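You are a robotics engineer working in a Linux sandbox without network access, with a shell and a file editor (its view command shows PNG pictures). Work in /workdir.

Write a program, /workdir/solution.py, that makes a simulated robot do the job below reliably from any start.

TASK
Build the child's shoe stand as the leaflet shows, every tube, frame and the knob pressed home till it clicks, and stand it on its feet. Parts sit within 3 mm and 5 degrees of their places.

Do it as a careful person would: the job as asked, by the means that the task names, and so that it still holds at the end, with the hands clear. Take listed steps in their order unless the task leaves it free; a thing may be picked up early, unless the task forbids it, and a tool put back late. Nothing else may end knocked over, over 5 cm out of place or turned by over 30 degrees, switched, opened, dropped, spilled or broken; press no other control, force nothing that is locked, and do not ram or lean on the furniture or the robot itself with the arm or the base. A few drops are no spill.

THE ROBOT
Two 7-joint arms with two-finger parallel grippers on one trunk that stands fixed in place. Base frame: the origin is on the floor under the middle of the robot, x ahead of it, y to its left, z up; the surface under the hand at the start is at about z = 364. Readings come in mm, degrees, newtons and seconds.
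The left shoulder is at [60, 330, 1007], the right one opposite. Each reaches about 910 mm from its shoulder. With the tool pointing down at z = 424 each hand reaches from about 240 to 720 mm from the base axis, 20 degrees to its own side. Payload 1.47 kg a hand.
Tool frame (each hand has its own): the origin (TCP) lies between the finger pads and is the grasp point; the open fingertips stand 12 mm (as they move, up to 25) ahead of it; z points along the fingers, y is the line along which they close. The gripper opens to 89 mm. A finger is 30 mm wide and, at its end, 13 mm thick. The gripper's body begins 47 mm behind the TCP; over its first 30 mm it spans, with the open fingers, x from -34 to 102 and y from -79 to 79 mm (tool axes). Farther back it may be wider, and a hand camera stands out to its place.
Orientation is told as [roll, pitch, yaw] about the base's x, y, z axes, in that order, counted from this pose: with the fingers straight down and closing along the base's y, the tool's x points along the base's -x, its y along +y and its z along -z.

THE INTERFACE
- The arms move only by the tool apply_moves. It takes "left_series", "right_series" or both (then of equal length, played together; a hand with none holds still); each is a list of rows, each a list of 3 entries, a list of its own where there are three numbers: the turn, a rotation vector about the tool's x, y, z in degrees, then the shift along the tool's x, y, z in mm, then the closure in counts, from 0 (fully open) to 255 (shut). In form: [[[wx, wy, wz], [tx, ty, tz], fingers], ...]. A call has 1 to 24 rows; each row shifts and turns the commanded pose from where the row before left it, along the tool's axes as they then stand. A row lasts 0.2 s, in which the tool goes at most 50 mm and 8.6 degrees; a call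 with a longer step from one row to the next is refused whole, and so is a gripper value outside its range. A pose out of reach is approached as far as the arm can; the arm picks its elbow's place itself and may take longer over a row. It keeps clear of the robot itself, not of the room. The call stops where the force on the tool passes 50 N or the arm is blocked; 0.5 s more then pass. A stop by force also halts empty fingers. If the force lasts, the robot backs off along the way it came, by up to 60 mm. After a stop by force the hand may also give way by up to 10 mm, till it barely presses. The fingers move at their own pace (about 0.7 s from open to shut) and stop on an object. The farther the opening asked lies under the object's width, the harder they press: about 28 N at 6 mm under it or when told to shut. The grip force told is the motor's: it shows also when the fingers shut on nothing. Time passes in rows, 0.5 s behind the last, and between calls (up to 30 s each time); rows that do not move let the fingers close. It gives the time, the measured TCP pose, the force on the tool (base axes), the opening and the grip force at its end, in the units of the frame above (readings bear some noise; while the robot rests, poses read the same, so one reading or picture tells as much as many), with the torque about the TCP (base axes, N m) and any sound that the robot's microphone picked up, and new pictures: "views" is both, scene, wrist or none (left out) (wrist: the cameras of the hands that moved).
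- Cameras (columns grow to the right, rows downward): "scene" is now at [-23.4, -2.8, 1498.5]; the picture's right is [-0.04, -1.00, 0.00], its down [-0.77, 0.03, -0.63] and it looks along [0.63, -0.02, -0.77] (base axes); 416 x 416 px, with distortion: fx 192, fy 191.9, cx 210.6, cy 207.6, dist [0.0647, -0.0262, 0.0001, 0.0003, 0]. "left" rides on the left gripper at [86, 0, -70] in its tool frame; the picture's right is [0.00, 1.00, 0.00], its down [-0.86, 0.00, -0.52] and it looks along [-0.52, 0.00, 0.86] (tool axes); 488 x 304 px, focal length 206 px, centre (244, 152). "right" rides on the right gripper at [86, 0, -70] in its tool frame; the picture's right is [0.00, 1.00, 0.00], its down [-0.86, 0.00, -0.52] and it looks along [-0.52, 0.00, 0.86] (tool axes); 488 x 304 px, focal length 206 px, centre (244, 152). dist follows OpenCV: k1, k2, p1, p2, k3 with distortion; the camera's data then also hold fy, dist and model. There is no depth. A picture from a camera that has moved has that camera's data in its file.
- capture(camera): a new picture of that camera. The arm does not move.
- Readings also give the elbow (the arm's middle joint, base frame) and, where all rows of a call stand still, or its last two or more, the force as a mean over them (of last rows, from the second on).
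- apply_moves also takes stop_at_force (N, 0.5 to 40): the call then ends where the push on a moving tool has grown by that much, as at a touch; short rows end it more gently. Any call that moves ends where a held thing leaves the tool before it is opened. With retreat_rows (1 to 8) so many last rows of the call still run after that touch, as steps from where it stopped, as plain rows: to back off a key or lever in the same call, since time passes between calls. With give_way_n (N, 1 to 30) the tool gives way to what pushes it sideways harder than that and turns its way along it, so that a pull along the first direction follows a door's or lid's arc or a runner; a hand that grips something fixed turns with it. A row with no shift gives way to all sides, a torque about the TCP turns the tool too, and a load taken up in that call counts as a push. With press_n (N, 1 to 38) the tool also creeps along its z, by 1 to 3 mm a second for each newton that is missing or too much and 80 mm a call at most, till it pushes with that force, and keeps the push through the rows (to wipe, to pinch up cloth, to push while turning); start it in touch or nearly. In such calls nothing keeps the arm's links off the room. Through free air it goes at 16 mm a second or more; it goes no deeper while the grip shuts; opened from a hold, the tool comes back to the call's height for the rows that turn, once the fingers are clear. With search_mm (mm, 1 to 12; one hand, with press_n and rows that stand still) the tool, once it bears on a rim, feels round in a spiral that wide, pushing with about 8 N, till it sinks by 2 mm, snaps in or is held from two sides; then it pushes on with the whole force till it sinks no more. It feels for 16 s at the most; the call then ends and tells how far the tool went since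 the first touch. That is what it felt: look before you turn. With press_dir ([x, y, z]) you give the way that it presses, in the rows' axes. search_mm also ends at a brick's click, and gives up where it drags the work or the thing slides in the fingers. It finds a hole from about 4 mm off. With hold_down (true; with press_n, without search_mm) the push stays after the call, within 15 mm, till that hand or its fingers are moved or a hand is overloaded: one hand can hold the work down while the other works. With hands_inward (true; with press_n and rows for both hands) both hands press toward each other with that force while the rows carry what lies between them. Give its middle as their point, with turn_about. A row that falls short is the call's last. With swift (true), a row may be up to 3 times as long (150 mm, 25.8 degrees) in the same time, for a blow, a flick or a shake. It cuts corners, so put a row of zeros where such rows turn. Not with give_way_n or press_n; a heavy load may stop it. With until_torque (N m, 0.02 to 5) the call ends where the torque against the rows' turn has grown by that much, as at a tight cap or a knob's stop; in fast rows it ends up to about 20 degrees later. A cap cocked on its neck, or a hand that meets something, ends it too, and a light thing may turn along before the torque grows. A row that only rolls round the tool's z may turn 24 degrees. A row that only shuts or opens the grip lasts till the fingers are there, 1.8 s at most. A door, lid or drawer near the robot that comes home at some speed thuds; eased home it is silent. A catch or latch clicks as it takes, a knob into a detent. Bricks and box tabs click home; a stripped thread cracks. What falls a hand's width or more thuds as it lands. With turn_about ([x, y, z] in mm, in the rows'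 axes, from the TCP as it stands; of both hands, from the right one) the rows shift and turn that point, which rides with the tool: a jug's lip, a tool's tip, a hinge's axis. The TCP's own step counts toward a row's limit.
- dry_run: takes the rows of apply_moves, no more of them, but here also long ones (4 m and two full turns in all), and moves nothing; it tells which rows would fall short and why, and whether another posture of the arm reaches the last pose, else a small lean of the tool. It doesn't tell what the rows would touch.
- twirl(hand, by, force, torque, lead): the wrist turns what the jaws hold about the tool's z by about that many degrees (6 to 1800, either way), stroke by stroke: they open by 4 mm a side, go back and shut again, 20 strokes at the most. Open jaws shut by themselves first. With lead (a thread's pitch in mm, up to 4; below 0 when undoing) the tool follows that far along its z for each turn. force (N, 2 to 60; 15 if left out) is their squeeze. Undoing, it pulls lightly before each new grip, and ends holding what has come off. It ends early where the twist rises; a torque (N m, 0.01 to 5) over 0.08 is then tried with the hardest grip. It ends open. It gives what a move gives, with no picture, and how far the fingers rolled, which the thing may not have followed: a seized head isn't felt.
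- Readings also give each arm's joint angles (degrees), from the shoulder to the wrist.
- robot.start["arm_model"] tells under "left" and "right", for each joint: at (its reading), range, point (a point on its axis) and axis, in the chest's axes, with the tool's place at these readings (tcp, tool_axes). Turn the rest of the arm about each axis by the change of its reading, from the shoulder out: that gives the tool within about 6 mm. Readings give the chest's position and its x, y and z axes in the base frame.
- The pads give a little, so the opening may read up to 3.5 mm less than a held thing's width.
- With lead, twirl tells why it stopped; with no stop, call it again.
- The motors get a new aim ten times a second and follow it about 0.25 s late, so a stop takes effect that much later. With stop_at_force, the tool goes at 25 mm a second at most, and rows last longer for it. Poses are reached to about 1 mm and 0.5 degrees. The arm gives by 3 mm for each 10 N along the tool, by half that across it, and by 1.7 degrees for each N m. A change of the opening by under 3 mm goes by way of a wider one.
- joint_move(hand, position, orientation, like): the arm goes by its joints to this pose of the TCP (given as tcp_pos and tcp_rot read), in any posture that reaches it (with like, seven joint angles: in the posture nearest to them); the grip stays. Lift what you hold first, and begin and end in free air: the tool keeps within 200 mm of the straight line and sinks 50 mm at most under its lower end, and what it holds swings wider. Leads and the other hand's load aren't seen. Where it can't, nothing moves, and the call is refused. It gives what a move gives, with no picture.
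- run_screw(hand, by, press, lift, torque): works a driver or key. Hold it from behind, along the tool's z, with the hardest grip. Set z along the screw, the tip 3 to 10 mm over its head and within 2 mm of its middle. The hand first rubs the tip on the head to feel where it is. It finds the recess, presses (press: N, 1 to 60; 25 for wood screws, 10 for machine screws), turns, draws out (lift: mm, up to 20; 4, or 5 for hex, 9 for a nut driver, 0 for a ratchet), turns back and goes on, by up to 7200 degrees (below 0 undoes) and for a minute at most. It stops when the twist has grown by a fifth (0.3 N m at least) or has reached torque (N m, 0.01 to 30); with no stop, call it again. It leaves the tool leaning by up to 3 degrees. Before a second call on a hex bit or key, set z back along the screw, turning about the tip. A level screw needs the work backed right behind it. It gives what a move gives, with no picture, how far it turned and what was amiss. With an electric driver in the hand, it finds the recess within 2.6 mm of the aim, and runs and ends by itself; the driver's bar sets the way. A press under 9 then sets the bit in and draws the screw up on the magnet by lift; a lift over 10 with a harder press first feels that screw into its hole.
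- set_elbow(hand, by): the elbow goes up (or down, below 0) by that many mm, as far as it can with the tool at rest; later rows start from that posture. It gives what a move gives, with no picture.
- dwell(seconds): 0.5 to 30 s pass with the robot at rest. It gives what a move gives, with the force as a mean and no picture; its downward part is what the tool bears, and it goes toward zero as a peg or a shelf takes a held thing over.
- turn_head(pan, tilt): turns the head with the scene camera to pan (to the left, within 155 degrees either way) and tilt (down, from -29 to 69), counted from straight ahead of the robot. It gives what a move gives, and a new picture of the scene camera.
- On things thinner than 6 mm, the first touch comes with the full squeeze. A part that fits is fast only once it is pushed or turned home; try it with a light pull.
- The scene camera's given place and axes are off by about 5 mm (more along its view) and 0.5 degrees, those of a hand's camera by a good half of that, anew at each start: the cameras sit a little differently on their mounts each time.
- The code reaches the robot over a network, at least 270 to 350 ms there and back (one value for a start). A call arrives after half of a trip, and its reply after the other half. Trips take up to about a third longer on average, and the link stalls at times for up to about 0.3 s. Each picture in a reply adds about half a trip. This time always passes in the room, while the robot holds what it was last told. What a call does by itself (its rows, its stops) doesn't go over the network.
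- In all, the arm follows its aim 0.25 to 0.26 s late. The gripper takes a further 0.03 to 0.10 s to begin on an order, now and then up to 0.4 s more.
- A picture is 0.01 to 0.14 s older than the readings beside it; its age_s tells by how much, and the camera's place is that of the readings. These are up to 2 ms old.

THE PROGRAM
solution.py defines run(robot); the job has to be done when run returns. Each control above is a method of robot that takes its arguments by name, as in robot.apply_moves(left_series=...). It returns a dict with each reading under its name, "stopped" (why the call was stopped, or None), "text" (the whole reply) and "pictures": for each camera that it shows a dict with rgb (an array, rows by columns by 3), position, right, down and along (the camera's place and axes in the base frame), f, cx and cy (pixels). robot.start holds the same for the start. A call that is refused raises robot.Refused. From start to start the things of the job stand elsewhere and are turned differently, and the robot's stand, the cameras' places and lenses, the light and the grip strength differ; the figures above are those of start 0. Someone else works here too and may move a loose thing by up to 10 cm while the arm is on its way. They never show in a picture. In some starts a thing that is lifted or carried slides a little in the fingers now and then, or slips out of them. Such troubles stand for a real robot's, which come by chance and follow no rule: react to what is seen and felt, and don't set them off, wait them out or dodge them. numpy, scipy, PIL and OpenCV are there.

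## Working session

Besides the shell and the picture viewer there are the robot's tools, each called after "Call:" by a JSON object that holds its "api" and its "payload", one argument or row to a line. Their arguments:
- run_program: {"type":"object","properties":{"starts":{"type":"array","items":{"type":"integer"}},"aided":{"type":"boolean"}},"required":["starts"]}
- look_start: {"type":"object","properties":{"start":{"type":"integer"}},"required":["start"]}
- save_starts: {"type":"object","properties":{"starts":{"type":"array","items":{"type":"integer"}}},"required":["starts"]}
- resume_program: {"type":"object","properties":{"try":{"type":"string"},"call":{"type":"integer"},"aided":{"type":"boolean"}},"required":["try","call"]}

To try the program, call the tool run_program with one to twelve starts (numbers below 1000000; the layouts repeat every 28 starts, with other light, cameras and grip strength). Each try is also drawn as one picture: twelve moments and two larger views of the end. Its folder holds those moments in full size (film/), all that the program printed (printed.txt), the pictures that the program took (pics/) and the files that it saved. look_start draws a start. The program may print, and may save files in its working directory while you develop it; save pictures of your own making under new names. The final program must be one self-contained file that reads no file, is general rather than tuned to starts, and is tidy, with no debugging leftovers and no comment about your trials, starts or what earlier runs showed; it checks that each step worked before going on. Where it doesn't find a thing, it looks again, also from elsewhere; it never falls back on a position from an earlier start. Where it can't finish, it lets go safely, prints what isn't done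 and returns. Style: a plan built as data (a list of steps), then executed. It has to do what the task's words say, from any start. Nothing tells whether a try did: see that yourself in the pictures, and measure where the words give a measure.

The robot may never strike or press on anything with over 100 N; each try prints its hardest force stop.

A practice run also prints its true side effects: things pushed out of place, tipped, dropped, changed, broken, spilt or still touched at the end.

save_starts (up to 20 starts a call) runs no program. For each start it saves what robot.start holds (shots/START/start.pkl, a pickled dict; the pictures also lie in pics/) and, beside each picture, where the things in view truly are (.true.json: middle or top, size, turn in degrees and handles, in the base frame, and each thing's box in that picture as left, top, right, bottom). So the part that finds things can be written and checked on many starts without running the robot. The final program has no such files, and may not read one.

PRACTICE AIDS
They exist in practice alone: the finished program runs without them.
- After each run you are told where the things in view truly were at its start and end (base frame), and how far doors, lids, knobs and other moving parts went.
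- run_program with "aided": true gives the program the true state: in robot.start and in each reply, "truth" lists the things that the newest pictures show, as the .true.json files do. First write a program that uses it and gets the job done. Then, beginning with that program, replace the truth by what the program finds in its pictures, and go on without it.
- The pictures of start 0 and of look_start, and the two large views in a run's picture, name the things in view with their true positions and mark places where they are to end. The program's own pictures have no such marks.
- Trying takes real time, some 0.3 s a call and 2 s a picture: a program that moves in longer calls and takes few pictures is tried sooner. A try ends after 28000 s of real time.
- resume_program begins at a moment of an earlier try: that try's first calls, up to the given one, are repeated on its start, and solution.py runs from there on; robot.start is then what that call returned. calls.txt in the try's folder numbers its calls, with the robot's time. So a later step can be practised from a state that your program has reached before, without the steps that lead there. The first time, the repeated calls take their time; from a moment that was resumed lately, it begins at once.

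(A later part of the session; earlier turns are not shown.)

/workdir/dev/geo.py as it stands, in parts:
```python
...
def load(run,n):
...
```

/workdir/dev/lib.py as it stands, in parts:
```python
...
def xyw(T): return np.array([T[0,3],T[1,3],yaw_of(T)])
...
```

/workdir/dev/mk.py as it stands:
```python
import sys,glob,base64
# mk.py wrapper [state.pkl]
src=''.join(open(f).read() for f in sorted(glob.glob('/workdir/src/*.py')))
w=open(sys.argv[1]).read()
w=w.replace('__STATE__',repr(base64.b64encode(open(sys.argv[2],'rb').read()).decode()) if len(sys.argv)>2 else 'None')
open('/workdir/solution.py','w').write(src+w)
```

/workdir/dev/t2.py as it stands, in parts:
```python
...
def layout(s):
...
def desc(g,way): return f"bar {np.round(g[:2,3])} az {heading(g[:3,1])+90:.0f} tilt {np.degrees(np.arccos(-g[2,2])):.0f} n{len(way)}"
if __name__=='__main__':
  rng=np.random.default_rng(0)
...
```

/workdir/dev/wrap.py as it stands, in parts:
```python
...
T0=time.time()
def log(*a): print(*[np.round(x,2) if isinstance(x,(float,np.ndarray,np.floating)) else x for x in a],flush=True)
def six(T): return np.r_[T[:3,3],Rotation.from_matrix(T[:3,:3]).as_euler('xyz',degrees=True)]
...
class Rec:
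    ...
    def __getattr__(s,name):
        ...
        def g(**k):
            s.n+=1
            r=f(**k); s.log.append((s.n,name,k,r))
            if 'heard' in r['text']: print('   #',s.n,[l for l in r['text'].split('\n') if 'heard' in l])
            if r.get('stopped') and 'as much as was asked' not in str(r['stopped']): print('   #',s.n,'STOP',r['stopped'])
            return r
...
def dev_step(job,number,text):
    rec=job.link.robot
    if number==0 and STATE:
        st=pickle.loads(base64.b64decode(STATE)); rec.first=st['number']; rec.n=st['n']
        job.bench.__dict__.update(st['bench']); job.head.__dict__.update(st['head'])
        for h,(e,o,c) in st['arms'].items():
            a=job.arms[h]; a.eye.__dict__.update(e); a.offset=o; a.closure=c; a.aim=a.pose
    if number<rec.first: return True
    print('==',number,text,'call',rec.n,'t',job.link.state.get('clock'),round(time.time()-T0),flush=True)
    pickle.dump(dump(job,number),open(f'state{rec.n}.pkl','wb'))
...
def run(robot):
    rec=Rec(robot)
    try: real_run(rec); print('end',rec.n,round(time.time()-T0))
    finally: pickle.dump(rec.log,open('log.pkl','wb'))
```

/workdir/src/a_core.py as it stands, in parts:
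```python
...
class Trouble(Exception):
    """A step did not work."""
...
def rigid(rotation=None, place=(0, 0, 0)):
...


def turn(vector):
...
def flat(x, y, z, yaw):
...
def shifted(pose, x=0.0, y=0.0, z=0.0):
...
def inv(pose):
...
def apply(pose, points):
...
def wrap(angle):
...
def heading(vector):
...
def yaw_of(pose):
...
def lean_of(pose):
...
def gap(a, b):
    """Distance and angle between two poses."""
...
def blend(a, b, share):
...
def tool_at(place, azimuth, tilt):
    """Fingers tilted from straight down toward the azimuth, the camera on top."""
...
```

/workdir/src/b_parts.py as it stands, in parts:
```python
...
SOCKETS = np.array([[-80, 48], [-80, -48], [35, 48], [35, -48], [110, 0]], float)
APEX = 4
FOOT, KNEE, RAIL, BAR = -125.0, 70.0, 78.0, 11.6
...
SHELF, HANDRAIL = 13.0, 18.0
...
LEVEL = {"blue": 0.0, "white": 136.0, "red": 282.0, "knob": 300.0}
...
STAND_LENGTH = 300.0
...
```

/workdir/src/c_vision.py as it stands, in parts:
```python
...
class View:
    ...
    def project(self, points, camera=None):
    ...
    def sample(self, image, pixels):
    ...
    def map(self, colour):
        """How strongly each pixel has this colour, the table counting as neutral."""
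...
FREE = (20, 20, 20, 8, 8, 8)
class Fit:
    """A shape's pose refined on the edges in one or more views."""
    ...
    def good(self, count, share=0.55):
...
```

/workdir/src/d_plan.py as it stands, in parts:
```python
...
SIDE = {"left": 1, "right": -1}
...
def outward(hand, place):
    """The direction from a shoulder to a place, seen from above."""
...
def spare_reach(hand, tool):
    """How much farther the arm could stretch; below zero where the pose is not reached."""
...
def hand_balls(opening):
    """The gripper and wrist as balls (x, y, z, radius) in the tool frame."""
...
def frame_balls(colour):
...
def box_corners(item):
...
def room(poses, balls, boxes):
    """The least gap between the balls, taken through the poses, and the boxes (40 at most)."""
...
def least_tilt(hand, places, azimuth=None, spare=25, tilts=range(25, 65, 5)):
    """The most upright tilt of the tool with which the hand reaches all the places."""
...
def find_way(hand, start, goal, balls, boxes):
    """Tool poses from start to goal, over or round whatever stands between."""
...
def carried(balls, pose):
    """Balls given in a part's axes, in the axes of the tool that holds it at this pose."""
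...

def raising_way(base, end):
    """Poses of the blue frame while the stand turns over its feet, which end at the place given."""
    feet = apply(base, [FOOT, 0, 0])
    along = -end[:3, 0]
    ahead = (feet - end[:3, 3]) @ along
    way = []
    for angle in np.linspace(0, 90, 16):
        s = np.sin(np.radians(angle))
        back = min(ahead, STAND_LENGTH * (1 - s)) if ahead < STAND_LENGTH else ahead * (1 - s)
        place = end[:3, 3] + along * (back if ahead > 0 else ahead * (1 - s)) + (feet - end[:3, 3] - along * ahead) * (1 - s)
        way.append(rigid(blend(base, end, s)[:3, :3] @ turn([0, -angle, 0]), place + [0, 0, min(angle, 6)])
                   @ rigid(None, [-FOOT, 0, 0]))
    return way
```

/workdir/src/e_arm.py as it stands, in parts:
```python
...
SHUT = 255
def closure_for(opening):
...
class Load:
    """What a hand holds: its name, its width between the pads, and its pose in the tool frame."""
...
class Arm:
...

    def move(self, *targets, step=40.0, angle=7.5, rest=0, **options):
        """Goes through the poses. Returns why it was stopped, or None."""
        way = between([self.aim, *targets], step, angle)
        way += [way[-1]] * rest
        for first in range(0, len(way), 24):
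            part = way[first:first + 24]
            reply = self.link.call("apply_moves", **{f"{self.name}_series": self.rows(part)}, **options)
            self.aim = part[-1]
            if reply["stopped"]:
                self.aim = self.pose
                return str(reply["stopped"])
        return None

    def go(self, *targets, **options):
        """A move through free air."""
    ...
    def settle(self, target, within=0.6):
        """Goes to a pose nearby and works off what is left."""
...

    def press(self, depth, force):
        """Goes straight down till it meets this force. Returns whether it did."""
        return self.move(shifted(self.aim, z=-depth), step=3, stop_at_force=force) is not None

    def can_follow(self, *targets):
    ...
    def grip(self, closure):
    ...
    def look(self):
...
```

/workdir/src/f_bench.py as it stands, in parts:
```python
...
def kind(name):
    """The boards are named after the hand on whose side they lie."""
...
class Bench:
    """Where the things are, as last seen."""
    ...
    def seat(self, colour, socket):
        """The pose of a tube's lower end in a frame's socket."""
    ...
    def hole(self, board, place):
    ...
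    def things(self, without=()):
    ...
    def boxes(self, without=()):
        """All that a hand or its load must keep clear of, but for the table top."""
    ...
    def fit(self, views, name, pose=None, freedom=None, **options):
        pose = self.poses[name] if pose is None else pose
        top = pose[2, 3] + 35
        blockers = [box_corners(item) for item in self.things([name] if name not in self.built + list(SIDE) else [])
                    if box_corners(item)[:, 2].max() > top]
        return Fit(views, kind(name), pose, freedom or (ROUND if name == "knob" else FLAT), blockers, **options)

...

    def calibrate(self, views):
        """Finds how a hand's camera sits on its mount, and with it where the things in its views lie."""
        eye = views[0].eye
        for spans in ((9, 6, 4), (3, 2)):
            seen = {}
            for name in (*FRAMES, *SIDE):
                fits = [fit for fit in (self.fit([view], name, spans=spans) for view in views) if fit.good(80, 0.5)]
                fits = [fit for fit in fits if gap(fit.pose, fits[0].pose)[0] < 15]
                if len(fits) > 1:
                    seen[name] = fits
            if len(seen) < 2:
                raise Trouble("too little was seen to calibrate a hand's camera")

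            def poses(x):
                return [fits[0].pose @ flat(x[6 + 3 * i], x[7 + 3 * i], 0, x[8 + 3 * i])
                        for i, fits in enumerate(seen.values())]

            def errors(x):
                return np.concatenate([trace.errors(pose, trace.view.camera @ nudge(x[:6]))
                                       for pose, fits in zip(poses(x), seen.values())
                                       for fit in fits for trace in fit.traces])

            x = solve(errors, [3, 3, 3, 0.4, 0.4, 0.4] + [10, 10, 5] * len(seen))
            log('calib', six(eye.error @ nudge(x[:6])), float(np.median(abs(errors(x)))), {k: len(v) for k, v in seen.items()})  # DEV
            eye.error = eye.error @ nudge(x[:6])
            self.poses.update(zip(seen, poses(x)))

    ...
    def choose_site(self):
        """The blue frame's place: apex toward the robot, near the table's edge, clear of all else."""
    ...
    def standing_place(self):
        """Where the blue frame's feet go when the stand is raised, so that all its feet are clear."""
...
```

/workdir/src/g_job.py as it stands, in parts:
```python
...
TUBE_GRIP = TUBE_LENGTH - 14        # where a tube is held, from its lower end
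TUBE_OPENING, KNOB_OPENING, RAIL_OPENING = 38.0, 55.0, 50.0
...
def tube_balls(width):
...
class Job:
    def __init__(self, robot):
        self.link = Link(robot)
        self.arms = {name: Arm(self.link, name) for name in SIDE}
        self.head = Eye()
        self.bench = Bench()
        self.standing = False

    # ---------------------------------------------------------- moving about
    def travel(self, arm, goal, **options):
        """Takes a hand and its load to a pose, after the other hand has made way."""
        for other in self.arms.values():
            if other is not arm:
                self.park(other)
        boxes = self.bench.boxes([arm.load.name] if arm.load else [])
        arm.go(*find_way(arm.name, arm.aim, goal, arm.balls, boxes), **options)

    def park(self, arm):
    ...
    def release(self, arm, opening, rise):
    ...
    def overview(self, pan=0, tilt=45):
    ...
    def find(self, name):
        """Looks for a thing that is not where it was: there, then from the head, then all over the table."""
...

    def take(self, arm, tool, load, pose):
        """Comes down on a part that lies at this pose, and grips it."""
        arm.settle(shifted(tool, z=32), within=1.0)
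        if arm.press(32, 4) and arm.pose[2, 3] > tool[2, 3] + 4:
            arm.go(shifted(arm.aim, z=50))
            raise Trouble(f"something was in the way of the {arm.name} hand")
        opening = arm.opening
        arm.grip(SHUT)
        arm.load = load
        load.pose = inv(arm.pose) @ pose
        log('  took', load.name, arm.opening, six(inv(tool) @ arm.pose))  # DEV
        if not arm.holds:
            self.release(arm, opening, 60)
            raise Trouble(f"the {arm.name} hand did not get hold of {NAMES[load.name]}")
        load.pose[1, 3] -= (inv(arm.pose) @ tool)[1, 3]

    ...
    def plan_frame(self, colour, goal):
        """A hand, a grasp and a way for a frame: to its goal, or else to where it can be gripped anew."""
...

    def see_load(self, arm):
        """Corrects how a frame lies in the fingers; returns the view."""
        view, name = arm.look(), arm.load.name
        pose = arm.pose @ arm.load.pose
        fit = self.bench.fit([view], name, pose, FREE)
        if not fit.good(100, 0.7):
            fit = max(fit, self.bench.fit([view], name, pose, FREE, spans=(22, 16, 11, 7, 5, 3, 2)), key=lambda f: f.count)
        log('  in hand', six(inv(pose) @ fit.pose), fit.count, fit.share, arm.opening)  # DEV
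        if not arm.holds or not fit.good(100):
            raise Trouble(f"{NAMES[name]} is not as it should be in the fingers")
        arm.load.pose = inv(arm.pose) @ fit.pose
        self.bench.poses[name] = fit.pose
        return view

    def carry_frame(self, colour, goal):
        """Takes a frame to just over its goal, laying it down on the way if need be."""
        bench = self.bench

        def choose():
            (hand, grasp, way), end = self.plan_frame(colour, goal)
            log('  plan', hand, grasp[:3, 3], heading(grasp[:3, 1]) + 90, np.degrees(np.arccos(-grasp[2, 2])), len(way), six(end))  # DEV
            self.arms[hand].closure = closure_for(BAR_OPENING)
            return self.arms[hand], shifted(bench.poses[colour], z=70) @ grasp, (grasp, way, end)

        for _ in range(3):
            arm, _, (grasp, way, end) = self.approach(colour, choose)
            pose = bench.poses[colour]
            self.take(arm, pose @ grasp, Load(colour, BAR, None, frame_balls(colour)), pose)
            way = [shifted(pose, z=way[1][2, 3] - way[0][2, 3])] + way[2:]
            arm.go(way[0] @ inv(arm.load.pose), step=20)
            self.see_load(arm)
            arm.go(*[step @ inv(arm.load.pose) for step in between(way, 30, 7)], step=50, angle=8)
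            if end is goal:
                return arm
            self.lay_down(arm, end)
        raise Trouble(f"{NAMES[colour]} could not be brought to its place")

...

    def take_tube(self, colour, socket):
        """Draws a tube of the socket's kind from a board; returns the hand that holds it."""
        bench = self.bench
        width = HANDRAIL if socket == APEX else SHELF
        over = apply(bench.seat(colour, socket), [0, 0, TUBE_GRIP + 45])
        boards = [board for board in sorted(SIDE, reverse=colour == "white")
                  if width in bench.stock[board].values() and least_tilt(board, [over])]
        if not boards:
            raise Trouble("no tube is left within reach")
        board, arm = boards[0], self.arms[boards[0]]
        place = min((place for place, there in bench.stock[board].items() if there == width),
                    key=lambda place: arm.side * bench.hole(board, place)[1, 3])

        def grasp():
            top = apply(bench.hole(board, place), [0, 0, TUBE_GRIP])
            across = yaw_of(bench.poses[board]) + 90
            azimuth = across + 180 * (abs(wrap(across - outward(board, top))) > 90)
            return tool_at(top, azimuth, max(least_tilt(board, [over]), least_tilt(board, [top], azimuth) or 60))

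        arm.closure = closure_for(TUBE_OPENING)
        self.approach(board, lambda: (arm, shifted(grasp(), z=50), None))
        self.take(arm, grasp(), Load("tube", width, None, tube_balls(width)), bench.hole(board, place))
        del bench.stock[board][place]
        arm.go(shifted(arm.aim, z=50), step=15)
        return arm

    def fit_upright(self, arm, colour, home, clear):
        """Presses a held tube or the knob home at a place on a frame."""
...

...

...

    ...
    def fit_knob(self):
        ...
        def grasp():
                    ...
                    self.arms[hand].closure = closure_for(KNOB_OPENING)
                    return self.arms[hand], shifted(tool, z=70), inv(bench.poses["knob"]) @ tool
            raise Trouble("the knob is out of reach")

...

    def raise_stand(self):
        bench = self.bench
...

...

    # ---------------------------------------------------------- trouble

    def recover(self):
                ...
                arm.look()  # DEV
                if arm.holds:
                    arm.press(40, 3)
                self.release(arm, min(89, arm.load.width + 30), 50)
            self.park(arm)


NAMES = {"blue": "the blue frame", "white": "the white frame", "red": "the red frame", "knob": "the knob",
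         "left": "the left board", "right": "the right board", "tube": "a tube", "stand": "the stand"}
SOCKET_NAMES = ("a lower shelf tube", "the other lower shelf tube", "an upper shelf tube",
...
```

View /workdir/dev/a.png

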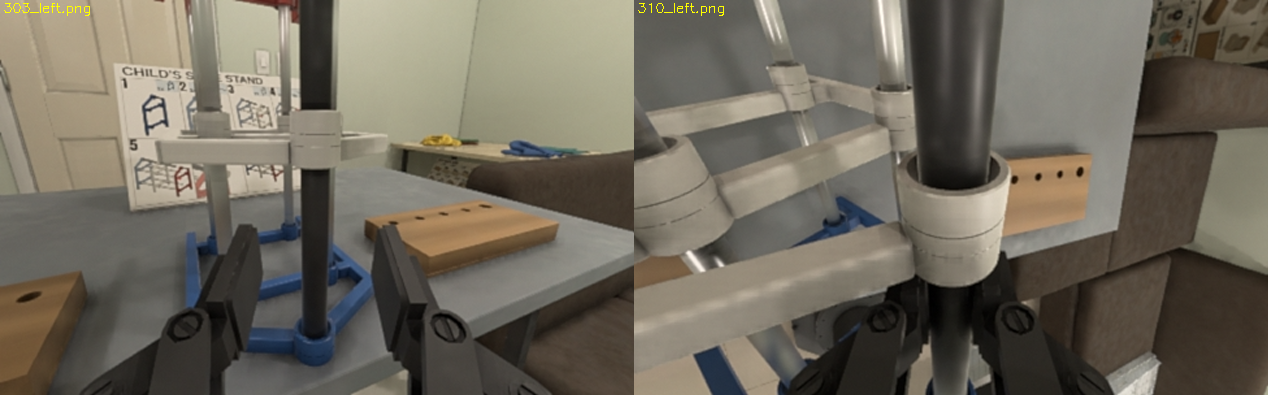

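```bash
cd /workdir; python - <<'E'
def sub(p,a,b,new):
    s=open(p).read(); i=s.index(a); j=s.index(b,i) if b else len(s); open(p,'w').write(s[:i]+new+s[j:])
def rep(p,a,b):
    s=open(p).read(); assert a in s,(p,a); open(p,'w').write(s.replace(a,b))
sub('src/d_plan.py','def raising_way',None,'''STAND_LIFT = 30.0


def raising_way(base, end):
    """Poses of the blue frame as the stand is tipped over its feet, lifted, and brought upright over its place."""
    feet = apply(base, [FOOT, 0, 0])
    way = []
    for angle in np.linspace(0, 90, 19):
        share = np.interp(angle, [20, 85], [0, 1])
        place = feet + share * (end[:3, 3] - feet) + [0, 0, np.interp(angle, [30, 52], [0, STAND_LIFT])]
        way.append(rigid(blend(base, end, share)[:3, :3] @ turn([0, -angle, 0]), place) @ rigid(None, [-FOOT, 0, 0]))
    return way
''')
rep('src/e_arm.py','def press(self, depth, force):','def press(self, depth, force, step=3):')
rep('src/e_arm.py','step=3, stop_at_force=force)','step=step, stop_at_force=force)')
J='src/g_job.py'
rep(J,'''        boxes = self.bench.boxes([arm.load.name] if arm.load else [])
''','''        boxes = self.bench.boxes(self.bench.piece(arm.load.name) if arm.load else ())
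''')
sub(J,'    def take(self','        opening = arm.opening','''    def take(self, arm, tool, load, pose):
        """Comes straight down on a part that lies at this pose, and grips it."""
        high = arm.pose[2, 3] - tool[2, 3]
        arm.settle(shifted(tool, z=high), within=1.0)
        if arm.press(high, 4, step=5) and arm.pose[2, 3] > tool[2, 3] + 4:
            arm.go(shifted(arm.aim, z=50))
            raise Trouble(f"something was in the way of the {arm.name} hand")
''')
sub(J,'    def see_load','    def carry_frame','''    def see_load(self, arm):
        """Corrects how a frame lies in the fingers; returns the view."""
        view, name = arm.look(), arm.load.name
        fit = self.bench.fit([view], name, arm.pose @ arm.load.pose, FREE)
        if not fit.good(90, 0.7):
            slides = [rigid(turn([0, angle, 0]), [x, 0, 0]) for angle in range(-25, 26, 5) for x in (-10, 0, 10)]
            fit = max([fit] + [self.bench.fit([view], name, arm.pose @ slide @ arm.load.pose, FREE) for slide in slides],
                      key=lambda fit: fit.count * fit.share)
        log('  in hand', six(inv(arm.pose) @ fit.pose @ inv(arm.load.pose)), fit.count, fit.share, arm.opening)  # DEV
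        if not arm.holds or not fit.good(60, 0.5):
            raise Trouble(f"{NAMES[name]} is not as it should be in the fingers")
        arm.load.pose = inv(arm.pose) @ fit.pose
        self.bench.move(name, fit.pose)
        return view

''')
rep(J,'shifted(bench.poses[colour], z=70) @ grasp, (grasp, way, end)','shifted(bench.poses[colour], z=45) @ grasp, (grasp, way, end)')
sub(J,'    def take_tube','    def fit_upright','''    def choose_tube(self, colour, socket):
        """(hand, board, hole, tool in the hole's axes) for the handiest tube of the socket's kind."""
        bench = self.bench
        width = HANDRAIL if socket == APEX else SHELF
        over = apply(bench.seat(colour, socket), [0, 0, TUBE_GRIP + 50])
        choices = []
        for hand, board, turned in itertools.product(SIDE, SIDE, (0, 30, -30, 60, -60)):
            for place in [place for place, there in bench.stock[board].items() if there == width]:
                top = apply(bench.hole(board, place), [0, 0, TUBE_GRIP])
                across = yaw_of(bench.poses[board]) + 90
                azimuth = across + 180 * (abs(wrap(across - outward(hand, top))) > 90) + turned
                tilts = least_tilt(hand, [over]), least_tilt(hand, [top, top + [0, 0, 50]], azimuth)
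                if all(tilts):
                    cost = max(tilts) + 0.3 * abs(turned) + 0.02 * SIDE[board] * top[1] + 25 * (hand != board) \\
                        + 22 * ((board == "left") != (colour == "blue"))
                    choices.append((cost, hand, board, place, tool_at(top, azimuth, max(tilts))))
        for _, hand, board, place, tool in sorted(choices, key=lambda item: item[0]):
            if room([tool, shifted(tool, z=25), shifted(tool, z=50)], hand_balls(TUBE_OPENING), bench.boxes()) > 1:
                return hand, board, place, inv(bench.hole(board, place)) @ tool
        raise Trouble("no tube is left within reach")

    def take_tube(self, colour, socket):
        """Draws a tube from a board; returns the hand that holds it."""
        bench = self.bench
        hand, board, place, tool = self.choose_tube(colour, socket)
        arm, width = self.arms[hand], bench.stock[board][place]
        arm.closure = closure_for(TUBE_OPENING)
        self.approach(board, lambda: (arm, shifted(bench.hole(board, place) @ tool, z=50), None))
        pose = bench.hole(board, place)
        self.take(arm, pose @ tool, Load("tube", width, None, tube_balls(width)), pose)
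        del bench.stock[board][place]
        arm.go(shifted(arm.aim, z=50), step=15)
        return arm

''')
rep(J,'return self.arms[hand], shifted(tool, z=70), inv','return self.arms[hand], shifted(tool, z=55), inv')
sub(J,'    def raise_stand','    # ---------------------------------------------------------- trouble','''    def plan_raising(self):
        """The hand, its pose in front of the handrail, and its grasp in the blue frame's axes."""
        bench = self.bench
        base = bench.poses["blue"]
        way = raising_way(base, bench.standing_place())
        choices = []
        for hand, height, turned, tilt in itertools.product(SIDE, (190, 115), (0, 10, 20, 30, 40), (85, 95, 105, 112, 120)):
            grasp = tool_at([*SOCKETS[APEX], height], 180 - SIDE[hand] * turned, tilt)
            spare = min(spare_reach(hand, way[-1] @ grasp), 45)
            if spare > 5:
                choices.append((0.4 * turned + 0.2 * abs(tilt - 100) + 25 * (height < 150) - 0.4 * spare, hand, grasp))
        for _, hand, grasp in sorted(choices, key=lambda item: item[0])[:40]:
            arm, ready = self.arms[hand], base @ grasp @ rigid(None, [0, 0, -70])
            approach = find_way(hand, arm.aim, ready, hand_balls(RAIL_OPENING), bench.boxes())
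            if arm.can_follow(*approach, *[pose @ grasp for pose in way[::2]]):
                log('  raise', hand, grasp[:3, 3], heading(grasp[:3, 1]) + 90, np.degrees(np.arccos(-grasp[2, 2])))  # DEV
                return arm, ready, grasp
        raise Trouble("no hand can raise the stand")

    def see_stand(self):
        """Finds from the head how the stand rests; returns whether it is on its feet."""
        bench, view = self.bench, self.overview()
        middle = apply(bench.poses["blue"], [0, 0, STAND_LENGTH / 2])
        attitudes = [flat(0, 0, 0, 0), rigid(turn([0, -90, 0]), [STAND_LENGTH / 2, 0, -FOOT])]
        points = frame_balls("blue")[:, :3]

        def score(poses):
            return sum(np.minimum(view.sample(view.map(colour), view.project(
                (poses[:, None, :3, :3] @ (points + [0, 0, LEVEL[colour]])[None, :, :, None])[..., 0]
                + poses[:, None, :3, 3])), 0.4).mean(1) for colour in ("blue", "red"))

        poses = np.array([flat(middle[0] + x, middle[1] + y, bench.z, yaw_of(bench.standing_place()) + yaw) @ attitude
                          for x in range(-160, 161, 8) for y in range(-80, 81, 8) for yaw in range(-30, 31, 6)
                          for attitude in attitudes])
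        scores = score(poses)
        log('  stand seen', scores.max(), six(poses[scores.argmax()]))  # DEV
        if scores.max() < 0.35:
            raise Trouble("the stand was not found on its feet or lying as it was built")
        bench.move("blue", poses[scores.argmax()])
        return lean_of(bench.poses["blue"]) > 45

    def raise_stand(self):
        bench = self.bench
        if self.see_stand():
            return
        self.find("red")
        for arm in self.arms.values():
            self.park(arm)
        arm, ready, grasp = self.plan_raising()
        arm.closure = closure_for(RAIL_OPENING)
        self.travel(arm, ready)
        base = bench.poses["blue"]
        if arm.move(base @ grasp, step=5, stop_at_force=4):
            arm.go(ready)
            raise Trouble("something was in the way of the hand at the handrail")
        arm.grip(SHUT)
        arm.load = Load("red", HANDRAIL, inv(arm.pose) @ bench.poses["red"], np.zeros((0, 4)))
        if not arm.holds:
            raise Trouble("the hand did not get hold of the handrail")
        way = [pose @ flat(0, 0, LEVEL["red"], 0) for pose in raising_way(base, bench.standing_place())]
        arm.go(*[pose @ inv(arm.load.pose) for pose in way[1:]], step=30, angle=5.1)
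        for _ in range(3):
            self.see_load(arm)
            if gap(bench.poses["red"], way[-1])[1] < 2.5:
                break
            arm.move(way[-1] @ inv(arm.load.pose), step=15, angle=3)
        arm.press(STAND_LIFT + 20, 3)
        log('  down', six(inv(way[-1]) @ arm.pose @ arm.load.pose), arm.force)  # DEV
        bench.move("red", shifted(way[-1], z=-STAND_LIFT))
        self.let_go(arm)
        if not self.see_stand():
            raise Trouble("the stand is not on its feet")

    def let_go(self, arm):
        """Opens the fingers and draws them back along their own line."""
        arm.grip(closure_for(min(89, arm.load.width + 36)))
        arm.load = None
        arm.move(arm.aim @ rigid(None, [0, 0, -80]))

''')
rep(J,'''                if arm.holds:
                    arm.press(40, 3)
                self.release(arm, min(89, arm.load.width + 30), 50)
''','''                if arm.holds:
                    arm.press(60, 3)
                self.let_go(arm)
''')
rep(J,'        self.standing = False\n','')
rep(J,', "stand": "the stand"}','}')
B='src/f_bench.py'
sub(B,'    def move(self','    def calibrate','''    def piece(self, name):
        """The parts that are in one piece with this one."""
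        return self.built if name in self.built else [name]

    def move(self, name, pose):
        for other in set(self.piece(name)) - {name}:
            self.poses[other] = pose @ inv(self.poses[name]) @ self.poses[other]
        self.poses[name] = pose

''')
sub(B,'        top = pose[2, 3] + 35','        return Fit(','''        blockers = [box_corners(item) for item in self.things([] if name in SIDE or name == self.built[-1:] else [name])]
        if name in self.built and lean_of(pose) > 20:
            blockers = []
        blockers = [corners for corners in blockers if corners[:, 2].max() > pose[2, 3] + 35]
''')
rep(B,'''self.things([] if name in SIDE or name == self.built[-1:] else [name])]''','''self.things([] if name in (*SIDE, *self.built) else [name])]''')
W='dev/wrap.py'
rep(W,"def log(*a): print(*[np.round(x,2) if isinstance(x,(float,np.ndarray,np.floating)) else x for x in a],flush=True)","LOG=open('log.txt','w')\ndef log(*a): print(*[np.round(x,2) if isinstance(x,(float,np.ndarray,np.floating)) else x for x in a],flush=True,file=LOG)")
s=open(W).read().replace("print('   #'","log('   #'").replace("print('==',number,text,'call',rec.n,'t',job.link.state.get('clock'),round(time.time()-T0),flush=True)","log('==',number,text,'call',rec.n,'t',job.link.state.get('clock'),round(time.time()-T0))").replace("print('end'","log('end'"); open(W,'w').write(s)
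E
cat > dev/t6.py <<'E'
from t2 import *
def bench_for(s):
    b=Bench(); b.poses=layout(s); mid=(b.poses['left'][1,3]+b.poses['right'][1,3])/2
    b.near=560 if s==17 else 510; b.far=b.near+450; b.sides=(mid-545,mid+545); b.leaflet=(mid-210,mid+240)
    b.stock['left'][-94.]=HANDRAIL; b.stock['right'][94.]=HANDRAIL
    return b
if __name__=='__main__':
  for s in (map(int,sys.argv[1:]) if sys.argv[1:] else range(28)):
    job=Job.__new__(Job); b=job.bench=bench_for(s); t0=time.time(); out=f'{s} '
    try:
        site=b.choose_site()
        for c,order in (('blue',(0,1,2,3,4)),('white',(1,0,3,2,4)),('red',())):
            goal=shifted(site,z=LEVEL[c]); (h,g,way),end=job.plan_frame(c,goal)
            out+=f"| {h[0]} {desc(g,way)} {'' if end is goal else 'VIA'+str(xyw(end).round())} "
            b.poses[c]=goal; b.built.append(c)
            for k in order:
                h,board,place,tool=job.choose_tube(c,k); out+=h[0]+board[0]+str(round(np.degrees(np.arccos(-tool[2,2]))))+' '
                w=b.stock[board].pop(place); T=b.hole(board,place)@tool
                G=shifted(b.seat(c,k)@flat(0,0,0,0),z=47); G=tool_at((G@tool)[:3,3],outward(h,G[:3,3]),np.degrees(np.arccos(-tool[2,2])))
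                find_way(h,shifted(T,z=50),G,np.vstack([hand_balls(13),carried(tube_balls(w),inv(tool))]),b.boxes())
                b.filled[c].add(k)
    except Trouble as e: out+=' TROUBLE '+str(e)
    print(out.replace('bar ','').replace('tilt','t').replace('  ',' '),round(time.time()-t0),flush=True)
E
cd dev; python t6.py 2>&1 | cut -c1-230
```

```text
0 | l [35. -0.] az 90 t 20 n4 ll25 ll25 ll25 ll25 ll25 | l [35. -1.] az 90 t 25 n4 rr35 rr25 rr25 rr25 rr25 | r [-13. -78.] az 180 t 35 n5  6
1 | l [35. -0.] az 90 t 20 n4 ll25 ll25 ll25 ll25 ll25 | l [35. -0.] az 90 t 20 n4 rr35 rr25 rr25 rr25 rr25 | r [35. 1.] az 270 t 30 n5  6
2 | r [35. -0.] az 90 t 20 n4 ll30 ll25 ll25 ll25 ll25 | l [35. -4.] az 90 t 40 n4 rr30 rr25 rr25 rr25 rr25 | r [-15. -78.] az 180 t 20 n5  6
3 | r [35. -0.] az 90 t 20 n4 ll25 ll25 ll25 ll25 ll25 | l [35. -0.] az 90 t 20 n4 rr35 rr25 rr25 rr25 rr25 | r [-13. -78.] az 180 t 35 n5  7
4 | r [35. -0.] az 90 t 20 n4 ll30 ll25 ll25 ll25 ll25 | l [35. -2.] az 90 t 35 n4 rr30 rr25 rr25 rr25 rr25 | r [-14. -78.] az 180 t 25 n5  6
5 | l [35. -0.] az 90 t 20 n4 ll25 ll25 ll25 ll25 ll25 | l [35. -2.] az 90 t 35 n4 rr35 rr25 rr25 rr25 rr25 | r [35. 1.] az 270 t 30 n5  6
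6 | l [35. -0.] az 90 t 20 n4 ll25 ll25 ll25 ll25 ll25 | l [35. -1.] az 90 t 25 n4 rr35 rr25 rr25 rr25 rr25 | r [-13. -78.] az 180 t 35 n5  5
7 | l [35. -0.] az 90 t 20 n4 ll25 ll25 ll25 ll25 ll25 | l [35. 0.] az 270 t 15 n4 rr35 rr25 rr25 rr25 rr25 | r [-14. -78.] az 180 t 30 n5  6
8 | r [35. 0.] az 270 t 20 n4 ll25 ll25 ll25 ll25 ll25 | l [-14. 78.] az 180 t 30 n4 rr30 rr25 rr25 rr25 rr25 | r [-14. -78.] az 180 t 30 n6  6
9 | r [35. -0.] az 90 t 20 n4 ll30 ll25 ll25 ll25 ll25 | l [35. -2.] az 90 t 35 n4 rr30 rr25 rr25 rr25 rr25 | r [93. 33.] az 117 t 55 n5  7
10 | l [35. -0.] az 90 t 20 n4 ll25 ll25 ll25 ll25 ll25 | l [-15. 78.] az 180 t 20 n5 rr35 rr25 rr25 rr25 rr25 | r [89. 41.] az 117 t 35 n5  6
11 | l [35. -0.] az 90 t 20 n4 ll25 ll25 ll25 ll25 ll25 | l [35. -1.] az 90 t 25 n4 rr35 rr25 rr25 rr25 rr25 | r [-13. -78.] az 180 t 35 n5  6
12 | l [35. -0.] az 90 t 20 n4 ll25 ll25 ll25 ll25 ll25 | l [35. -2.] az 90 t 35 n4 rr35 rr25 rr25 rr25 rr25 | r [-13. -78.] az 180 t 35 n5  6
13 | l [35. -0.] az 90 t 20 n4 ll25 ll25 ll25 ll25 ll25 | l [35. -1.] az 90 t 25 n4 rr35 rr25 rr25 rr25 rr25 | r [-13. -78.] az 180 t 35 n5  6
14 | l [35. -0.] az 90 t 20 n4 ll25 ll25 ll25 ll25 ll25 | l [ 93. -33.] az 243 t 55 n4 rr35 rr25 rr25 rr25 rr25 | r [35. 1.] az 270 t 25 n5  5
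15 | l [35. -0.] az 90 t 20 n4 ll25 ll25 ll25 ll25 ll25 | l [35. -4.] az 90 t 40 n4 rr35 rr25 rr25 rr25 rr25 | r [93. 33.] az 117 t 55 n5  6
16 | l [35. -0.] az 90 t 20 n4 ll25 ll25 ll25 ll25 ll25 | l [35. -0.] az 90 t 20 n4 rr35 rr25 rr25 rr25 rr25 | r [35. 4.] az 270 t 40 n5  6
17 | l [35. -0.] az 90 t 20 n4 ll25 ll25 ll25 ll25 ll25 | l [35. -7.] az 90 t 45 n4 lr30 rr45 rr35 rr25 rr25 | r [93. 33.] az 117 t 55 n4 VIA[ 870. -135. -150.]  11
18 | l [35. -0.] az 90 t 20 n4 ll25 ll25 ll25 ll25 ll25 | l [35. -0.] az 90 t 20 n4 rr35 rr25 rr25 rr25 rr25 | r [-13. 78.] az 180 t 35 n5  6
19 | l [35. -0.] az 90 t 20 n4 ll25 ll25 ll25 ll25 ll25 | l [35. -0.] az 90 t 20 n4 rr35 rr25 rr25 rr25 rr25 | r [-14. -78.] az 180 t 30 n5  6
20 | l [35. -0.] az 90 t 20 n4 ll25 ll25 ll25 ll25 ll25 | l [35. -0.] az 90 t 20 n4 lr25 rr35 rr25 rr25 rr25 | l [-80. -11.] az 90 t 55 n6  7
21 | l [35. -0.] az 90 t 20 n4 ll25 ll25 ll25 ll25 ll25 | l [35. -0.] az 90 t 20 n4 rr35 rr25 rr25 rr25 rr25 | r [-14. -78.] az 180 t 30 n5  6
22 | l [35. -0.] az 90 t 20 n4 ll25 ll25 ll25 ll25 ll25 | l [35. 0.] az 270 t 15 n5 rr35 rr25 rr25 rr25 rr25 | r [35. 4.] az 270 t 40 n5  5
23 | r [35. -0.] az 90 t 20 n4 ll35 ll25 ll25 ll25 ll25 | l [ 93. -33.] az 243 t 55 n4 rr30 rr25 rr25 rr25 rr25 | r [90. 39.] az 117 t 40 n5  6
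24 | l [35. -0.] az 90 t 20 n4 ll25 ll25 ll25 ll25 ll25 | l [35. 0.] az 270 t 20 n4 rr40 rr30 rr25 rr25 rr25 | r [-13. -78.] az 180 t 35 n6  5
25 | l [35. -0.] az 90 t 20 n4 ll25 ll25 ll25 ll25 ll25 | l [35. 0.] az 270 t 10 n4 rr35 rr25 rr25 rr25 rr25 | r [35. 1.] az 270 t 30 n5  6
26 | r [35. -0.] az 90 t 20 n4 ll30 ll25 ll25 ll25 ll25 | l [35. -4.] az 90 t 40 n4 rr30 rr25 rr25 rr25 rr25 | r [-14. -78.] az 180 t 25 n5  5
27 | r [35. -0.] az 90 t 20 n4 ll30 ll25 ll25 ll25 ll25 | l [35. -4.] az 90 t 40 n4 rr30 rr25 rr25 rr25 rr25 | r [93. 33.] az 117 t 55 n5  5
```

```bash
cd /workdir; python dev/mk.py dev/wrap.py; python -m py_compile solution.py; python -m pyflakes solution.py 2>/dev/null | head; cat > dev/sum.sh <<'E'
for r in "$@"; do echo "$r $(grep -c "heard: snap" $r/log.txt) $(tail -1 $r/log.txt) | $(tail -1 $r/printed.txt | cut -c1-90)"; grep -E "TROUBLE|STOP|spotted|  search|heard: [^s]|, [^s].*'\]$" $r/log.txt | grep -v "^calib" | cut -c1-${W:-170} | head -${N:-8} | sed 's/^/      /'; done
E
```

```text
(no output)
```

Call:
{"api": "run_program", "payload": {
  "starts": [213,205,216,219,223,210,211,204,206,198,201,218],
  "aided": true
}}

```text
start 213: the program ran to its end; ended at 306 s after 120 calls; force stops 0; side effects: none; picture: runs/011_start213/film.png
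truly, at the start (base frame, mm): blue side frame middle [722.0, 105.0, 750.0], turned -94.0 degrees; shelf tube middle [699.0, 298.0, 815.0], turned -97.0 degrees; shelf tube middle [705.0, 344.0, 815.0], turned -97.0 degrees; shelf tube middle [710.0, 391.0, 815.0], turned -97.0 degrees; shelf tube middle [716.0, 438.0, 815.0], turned -97.0 degrees; handrail tube middle [722.0, 484.0, 815.0], turned -97.0 degrees; white middle frame middle [887.0, 334.0, 755.0], turned -94.0 degrees; shelf tube middle [710.0, -81.0, 815.0], turned -90.0 degrees; shelf tube middle [710.0, -128.0, 815.0], turned -90.0 degrees; shelf tube middle [710.0, -175.0, 815.0], turned -90.0 degrees; shelf tube middle [710.0, -222.0, 815.0], turned -90.0 degrees; handrail tube middle [710.0, -269.0, 815.0], turned -90.0 degrees; red side frame middle [852.0, -145.0, 755.0], turned -94.0 degrees; hanging knob middle [664.0, -81.0, 782.0], turned 155.0 degrees
truly, at the end (base frame, mm): blue side frame middle [757.0, 90.0, 750.0], turned -173.0 degrees; shelf tube middle [841.0, 52.0, 819.0], turned -153.0 degrees; shelf tube middle [816.0, -10.0, 762.0], turned 32.0 degrees; shelf tube middle [762.0, 88.0, 755.0], turned -137.0 degrees; shelf tube middle [845.0, 19.0, 760.0], turned -124.0 degrees; handrail tube middle [722.0, 484.0, 815.0], turned -97.0 degrees; white middle frame middle [887.0, 334.0, 755.0], turned -94.0 degrees; shelf tube middle [710.0, -81.0, 815.0], turned -90.0 degrees; shelf tube middle [710.0, -128.0, 815.0], turned -90.0 degrees; shelf tube middle [710.0, -175.0, 815.0], turned -90.0 degrees; shelf tube middle [710.0, -222.0, 815.0], turned -90.0 degrees; handrail tube middle [710.0, -269.0, 815.0], turned -90.0 degrees; red side frame middle [852.0, -145.0,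 755.0], turned -94.0 degrees; hanging knob middle [664.0, -81.0, 782.0], turned 155.0 degrees; parts board middle [681.0, 395.0, 753.0], turned -97.0 degrees
Stopped: the left arm did not get there (out of reach). Not done: press a lower shelf tube into the blue frame; press the other lower shelf tube into the blue frame; press an upper shelf tube into the blue frame; press the other upper shelf tube into the blue frame; press a handrail tube into the blue frame; press the white frame on; press a lower shelf tube into the white frame; press the other lower shelf tube into the white frame; press an upper shelf tube into the white frame; press the other upper shelf tube into the white frame; press a handrail tube into the white frame; press the red frame on; press the knob on; stand it on its feet.

start 205: the simulator could not run this start; take another

start 216: the program ran to its end; ended at 647 s after 306 calls; force stops 0; side effects: none; picture: runs/011_start216/film.png
truly, at the start (base frame, mm): blue side frame middle [655.0, 101.0, 750.0], turned -89.0 degrees; shelf tube middle [648.0, 276.0, 815.0], turned -90.0 degrees; shelf tube middle [648.0, 323.0, 815.0], turned -90.0 degrees; shelf tube middle [649.0, 370.0, 815.0], turned -90.0 degrees; shelf tube middle [649.0, 417.0, 815.0], turned -90.0 degrees; handrail tube middle [649.0, 464.0, 815.0], turned -90.0 degrees; white middle frame middle [784.0, 482.0, 755.0], turned -92.0 degrees; shelf tube middle [671.0, -77.0, 815.0], turned -91.0 degrees; shelf tube middle [671.0, -124.0, 815.0], turned -91.0 degrees; shelf tube middle [670.0, -171.0, 815.0], turned -91.0 degrees; shelf tube middle [670.0, -218.0, 815.0], turned -91.0 degrees; handrail tube middle [670.0, -265.0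, 815.0], turned -91.0 degrees; red side frame middle [808.0, -135.0, 755.0], turned -89.0 degrees; hanging knob middle [603.0, -143.0, 782.0], turned -24.0 degrees
truly, at the end (base frame, mm): blue side frame middle [753.0, 112.0, 750.0], turned 157.0 degrees; shelf tube middle [846.0, 125.0, 818.0], turned -159.0 degrees; handrail tube middle [652.0, 156.0, 818.0], turned -138.0 degrees; white middle frame middle [753.0, 112.0, 891.0], turned 157.0 degrees; shelf tube middle [846.0, 125.0, 964.0], turned -90.0 degrees; shelf tube middle [808.0, 37.0, 964.0], turned -53.0 degrees; shelf tube middle [740.0, 170.0, 964.0], turned -42.0 degrees; shelf tube middle [702.0, 82.0, 964.0], turned -48.0 degrees; handrail tube middle [652.0, 156.0, 964.0], turned -71.0 degrees; red side frame middle [692.0, 89.0, 909.0], turned 155.0 degrees; hanging knob middle [603.0, -143.0, 782.0], turned -24.0 degrees; parts board middle [618.0, 372.0, 753.0], turned -90.0 degrees
Stopped: the red frame was not found. Not done: press the red frame on; press the knob on; stand it on its feet.

start 219: the program ran to its end; ended at 389 s after 174 calls; force stops 0; side effects: none; picture: runs/011_start219/film.png
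truly, at the start (base frame, mm): blue side frame middle [660.0, -95.0, 750.0], turned -90.0 degrees; shelf tube middle [628.0, 83.0, 815.0], turned -106.0 degrees; shelf tube middle [641.0, 129.0, 815.0], turned -106.0 degrees; shelf tube middle [653.0, 174.0, 815.0], turned -106.0 degrees; shelf tube middle [666.0, 219.0, 815.0], turned -106.0 degrees; handrail tube middle [679.0, 264.0, 815.0], turned -106.0 degrees; white middle frame middle [840.0, 244.0, 755.0], turned 83.0 degrees; shelf tube middle [678.0, -274.0, 815.0], turned -92.0 degrees; shelf tube middle [676.0, -321.0, 815.0], turned -92.0 degrees; shelf tube middle [674.0, -368.0, 815.0], turned -92.0 degrees; shelf tube middle [673.0, -415.0, 815.0], turned -92.0 degrees; handrail tube middle [671.0, -462.0, 815.0], turned -92.0 degrees; red side frame middle [808.0, -335.0, 755.0], turned -90.0 degrees; hanging knob middle [604.0, -339.0, 782.0], turned -90.0 degrees
truly, at the end (base frame, mm): blue side frame middle [675.0, -64.0, 750.0], turned 180.0 degrees; shelf tube middle [516.0, -16.0, 748.0], turned 75.0 degrees; shelf tube middle [576.0, 61.0, 746.0], turned 76.0 degrees; shelf tube middle [661.0, -68.0, 757.0], turned 45.0 degrees; shelf tube middle [666.0, -56.0, 757.0], turned 45.0 degrees; handrail tube middle [679.0, 264.0, 815.0], turned -106.0 degrees; white middle frame middle [840.0, 244.0, 755.0], turned 83.0 degrees; shelf tube middle [678.0, -274.0, 815.0], turned -92.0 degrees; shelf tube middle [676.0, -321.0, 815.0], turned -92.0 degrees; shelf tube middle [674.0, -368.0, 815.0], turned -92.0 degrees; shelf tube middle [673.0, -415.0, 815.0], turned -92.0 degrees; handrail tube middle [671.0, -462.0, 815.0], turned -92.0 degrees; red side frame middle [808.0, -335.0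, 755.0], turned -90.0 degrees; hanging knob middle [604.0, -339.0, 782.0], turned -90.0 degrees; parts board middle [644.0, -367.0, 753.0], turned -92.0 degrees
Stopped: the blue frame did not stay in place. Not done: press a lower shelf tube into the blue frame; press the other lower shelf tube into the blue frame; press an upper shelf tube into the blue frame; press the other upper shelf tube into the blue frame; press a handrail tube into the blue frame; press the white frame on; press a lower shelf tube into the white frame; press the other lower shelf tube into the white frame; press an upper shelf tube into the white frame; press the other upper shelf tube into the white frame; press a handrail tube into the white frame; press the red frame on; press the knob on; stand it on its feet.

start 223: the simulator could not run this start; take another

start 210: the simulator could not run this start; take another

start 211: the simulator could not run this start; take another

start 204: the simulator could not run this start; take another

start 206: the simulator could not run this start; take another

start 198: the simulator could not run this start; take another

start 201: the simulator could not run this start; take another

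start 218: the program ran to its end; ended at 398 s after 199 calls; force stops 0; side effects: none; picture: runs/011_start218/film.png
truly, at the start (base frame, mm): blue side frame middle [676.0, -3.0, 750.0], turned -80.0 degrees; shelf tube middle [638.0, 185.0, 815.0], turned -99.0 degrees; shelf tube middle [645.0, 231.0, 815.0], turned -99.0 degrees; shelf tube middle [653.0, 278.0, 815.0], turned -99.0 degrees; shelf tube middle [660.0, 324.0, 815.0], turned -99.0 degrees; handrail tube middle [667.0, 371.0, 815.0], turned -99.0 degrees; white middle frame middle [823.0, 301.0, 755.0], turned 88.0 degrees; shelf tube middle [669.0, -190.0, 815.0], turned -82.0 degrees; shelf tube middle [675.0, -237.0, 815.0], turned -82.0 degrees; shelf tube middle [681.0, -283.0, 815.0], turned -82.0 degrees; shelf tube middle [688.0, -330.0, 815.0], turned -82.0 degrees; handrail tube middle [694.0, -376.0, 815.0], turned -82.0 degrees; red side frame middle [870.0, -341.0, 755.0], turned 82.0 degrees; hanging knob middle [611.0, -329.0, 782.0], turned -12.0 degrees
truly, at the end (base frame, mm): blue side frame middle [647.0, -5.0, 750.0], turned -179.0 degrees; shelf tube middle [728.0, -52.0, 818.0], turned -149.0 degrees; shelf tube middle [726.0, 44.0, 818.0], turned -142.0 degrees; shelf tube middle [613.0, -54.0, 818.0], turned -153.0 degrees; shelf tube middle [611.0, 42.0, 818.0], turned -147.0 degrees; handrail tube middle [537.0, -7.0, 818.0], turned -124.0 degrees; white middle frame middle [647.0, -5.0, 891.0], turned -179.0 degrees; shelf tube middle [726.0, 44.0, 964.0], turned -30.0 degrees; shelf tube middle [728.0, -52.0, 964.0], turned -38.0 degrees; shelf tube middle [611.0, 42.0, 964.0], turned -25.0 degrees; shelf tube middle [613.0, -54.0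, 964.0], turned -34.0 degrees; handrail tube middle [694.0, -376.0, 815.0], turned -82.0 degrees; red side frame middle [870.0, -341.0, 755.0], turned 82.0 degrees; hanging knob middle [611.0, -329.0, 782.0], turned -12.0 degrees; parts board middle [623.0, 282.0, 753.0], turned -99.0 degrees; parts board middle [652.0, -287.0, 753.0], turned -82.0 degrees
Stopped: no tube is left within reach. Not done: press the other upper shelf tube into the white frame; press a handrail tube into the white frame; press the red frame on; press the knob on; stand it on its feet.
```

```bash
cd /workdir; bash dev/sum.sh runs/011*
```

```text
runs/011_start198 13   stand seen 0.64 [640.53 -53.51 740.     0.     0.   180.  ] | 
      TROUBLE 131 the right arm did not get there (out of reach)
runs/011_start201 13   stand seen 0.68 [642.83 -27.31 740.     0.     0.   180.  ] | 
runs/011_start204 13   stand seen 0.64 [ 644.16  -23.55  740.      0.      0.   -172.  ] | 
      TROUBLE 13 joint_move was refused: it found no way there; nothing moved
         spotted white 492 0.94 [-54.69  -9.27  -0.24]
runs/011_start205 13   stand seen 0.63 [649.74 -51.39 740.     0.     0.   180.  ] | 
      TROUBLE 203 the red frame is not as it should be in the fingers
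runs/011_start206 13   stand seen 0.64 [646.44   6.68 740.     0.     0.   180.  ] | 
runs/011_start210 13   stand seen 0.61 [644.7   1.  740.    0.    0.  180. ] | 
         spotted blue 354 0.97 [ 62.62 -37.52   1.81]
runs/011_start211 13   stand seen 0.67 [638.83  10.39 740.     0.     0.   180.  ] | 
runs/011_start213 0 end 120 419 | Stopped: the left arm did not get there (out of reach). Not done: press a lower shelf tube
      TROUBLE 46 the left arm did not get there (out of reach)
        search [ 2.    6.17 10.67] [-2.7 -1.2  8.5] 0 nts allow a turn about the tool's z of: [200.0, -190.0]
      TROUBLE 67 the left arm did not get there (out of reach)
         spotted blue 167 0.79 [-18.78   4.85   0.71]
        search [ 2.33  3.97 11.5 ] [-1.9 -1.4  9.4] 0 nts allow a turn about the tool's z of: [190.0, -180.0]
      TROUBLE 90 the left arm did not get there (out of reach)
        search [ 5.07  0.06 10.07] [0.1 2.  7.6] 0 nts allow a turn about the tool's z of: [200.0, -190.0]
      TROUBLE 113 the left arm did not get there (out of reach)
runs/011_start216 11 end 306 1002 | Stopped: the red frame was not found. Not done: press the red frame on; press the knob on;
         # 203 STOP stopped in row 9 (left hand): the arm was blocked (hand on something outside); the commanded pose is now the measured one
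      TROUBLE 204 something was in the way of the left hand
         # 211 STOP stopped in row 9 (left hand): the arm was blocked (forearm on something outside); the commanded pose is now the measured one
      TROUBLE 212 something was in the way of the left hand
      TROUBLE 257 the red frame did not click home
      TROUBLE 304 the red frame was not found
runs/011_start218 10 end 199 463 | Stopped: no tube is left within reach. Not done: press the other upper shelf tube into the
      TROUBLE 192 the right arm did not get there (out of reach)
      TROUBLE 199 no tube is left within reach
      TROUBLE 199 no tube is left within reach
      TROUBLE 199 no tube is left within reach
runs/011_start219 0 end 174 534 | Stopped: the blue frame did not stay in place. Not done: press a lower shelf tube into the
      TROUBLE 67 the blue frame did not stay in place
      TROUBLE 99 the blue frame did not stay in place
      TROUBLE 134 the blue frame did not stay in place
      TROUBLE 168 the blue frame did not stay in place
runs/011_start223 14   stand seen 0.65 [646.12 -38.36 740.     0.     0.   180.  ] | 
         # 216 STOP stopped in row 3 (right hand): it sank and bears again, or is held from two sides; the commanded pose is now the measured one
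        search [ 1.69 -2.67 -5.43] [ 1.1 -0.6  0.9] 1  [-0.2, 0.0, 1007.0]
```

```bash
cd /workdir; ls -la --time-style=full-iso runs/011_start201 runs/011_start206 | grep -v state | cut -c20-120; tail -4 runs/011_start201/log.txt | cut -c1-200; cat runs/011_start201/printed.txt | tail; tail -3 runs/011_start201/calls.txt; for s in 198 201 204 205 206 210 211 223; do grep "^==" runs/011_start$s/log.txt | tail -1; done; free -m; ps aux --sort=-rss | head -5 | cut -c1-150
```

```text
 agent  4096 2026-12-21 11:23:03.964943842 +0000 .
 agent  4096 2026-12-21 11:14:02.832925192 +0000 ..
 agent 16384 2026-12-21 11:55:39.443353911 +0000 .link
 agent  5778 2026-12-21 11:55:39.177011227 +0000 log.txt
 agent  4096 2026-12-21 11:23:14.108272840 +0000 pics
 agent     0 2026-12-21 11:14:02.147319529 +0000 printed.txt
 agent 72203 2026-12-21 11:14:00.720878845 +0000 solution.py



 agent  4096 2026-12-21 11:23:39.116945053 +0000 .
 agent  4096 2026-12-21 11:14:02.832925192 +0000 ..
 agent 16384 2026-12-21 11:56:32.589013068 +0000 .link
 agent  5797 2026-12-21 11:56:32.509013065 +0000 log.txt
 agent  4096 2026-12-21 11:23:45.084450862 +0000 pics
 agent     0 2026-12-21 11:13:33.801926274 +0000 printed.txt
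 agent 72203 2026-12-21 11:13:32.364508407 +0000 solution.py
   # 230 ['heard: snap']
  press 10 [-0.37 -0.28  0.25] [ 0.2 -0.4  1.7] 26.8 1
== 15 stand it on its feet call 232 t 460.6 541
  stand seen 0.68 [642.83 -27.31 740.     0.     0.   180.  ]
== 15 stand it on its feet call 244 t 465.4 558
== 15 stand it on its feet call 232 t 460.6 541
== 15 stand it on its feet call 267 t 559.5 684
== 15 stand it on its feet call 238 t 497.0 614
== 15 stand it on its feet call 235 t 481.7 604
== 15 stand it on its feet call 232 t 476.9 579
== 15 stand it on its feet call 230 t 462.9 560
== 15 stand it on its feet call 235 t 464.9 572
               total        used        free      shared  buff/cache   available
Mem:            3987         351        3485          13         373        3635
Swap:              0           0           0
USER       PID %CPU %MEM    VSZ   RSS TTY      STAT START   TIME COMMAND
root         1  0.4  0.3  67348 12912 ?        S<Ll 09:08   0:47 /process_api --firecracker-init --addr 0.0.0.0:2024 --max-ws-buffer-size 32768 --bloc
agent      446  0.0  0.1   6056  5056 ?        Ss   09:08   0:00 bash /dev/fd/3
agent     2886  0.0  0.1   7112  4228 ?        R    11:57   0:00 ps aux --sort=-rsstail: cannot open 'runs/011_start201/calls.txt' for reading: No such file or directory
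```

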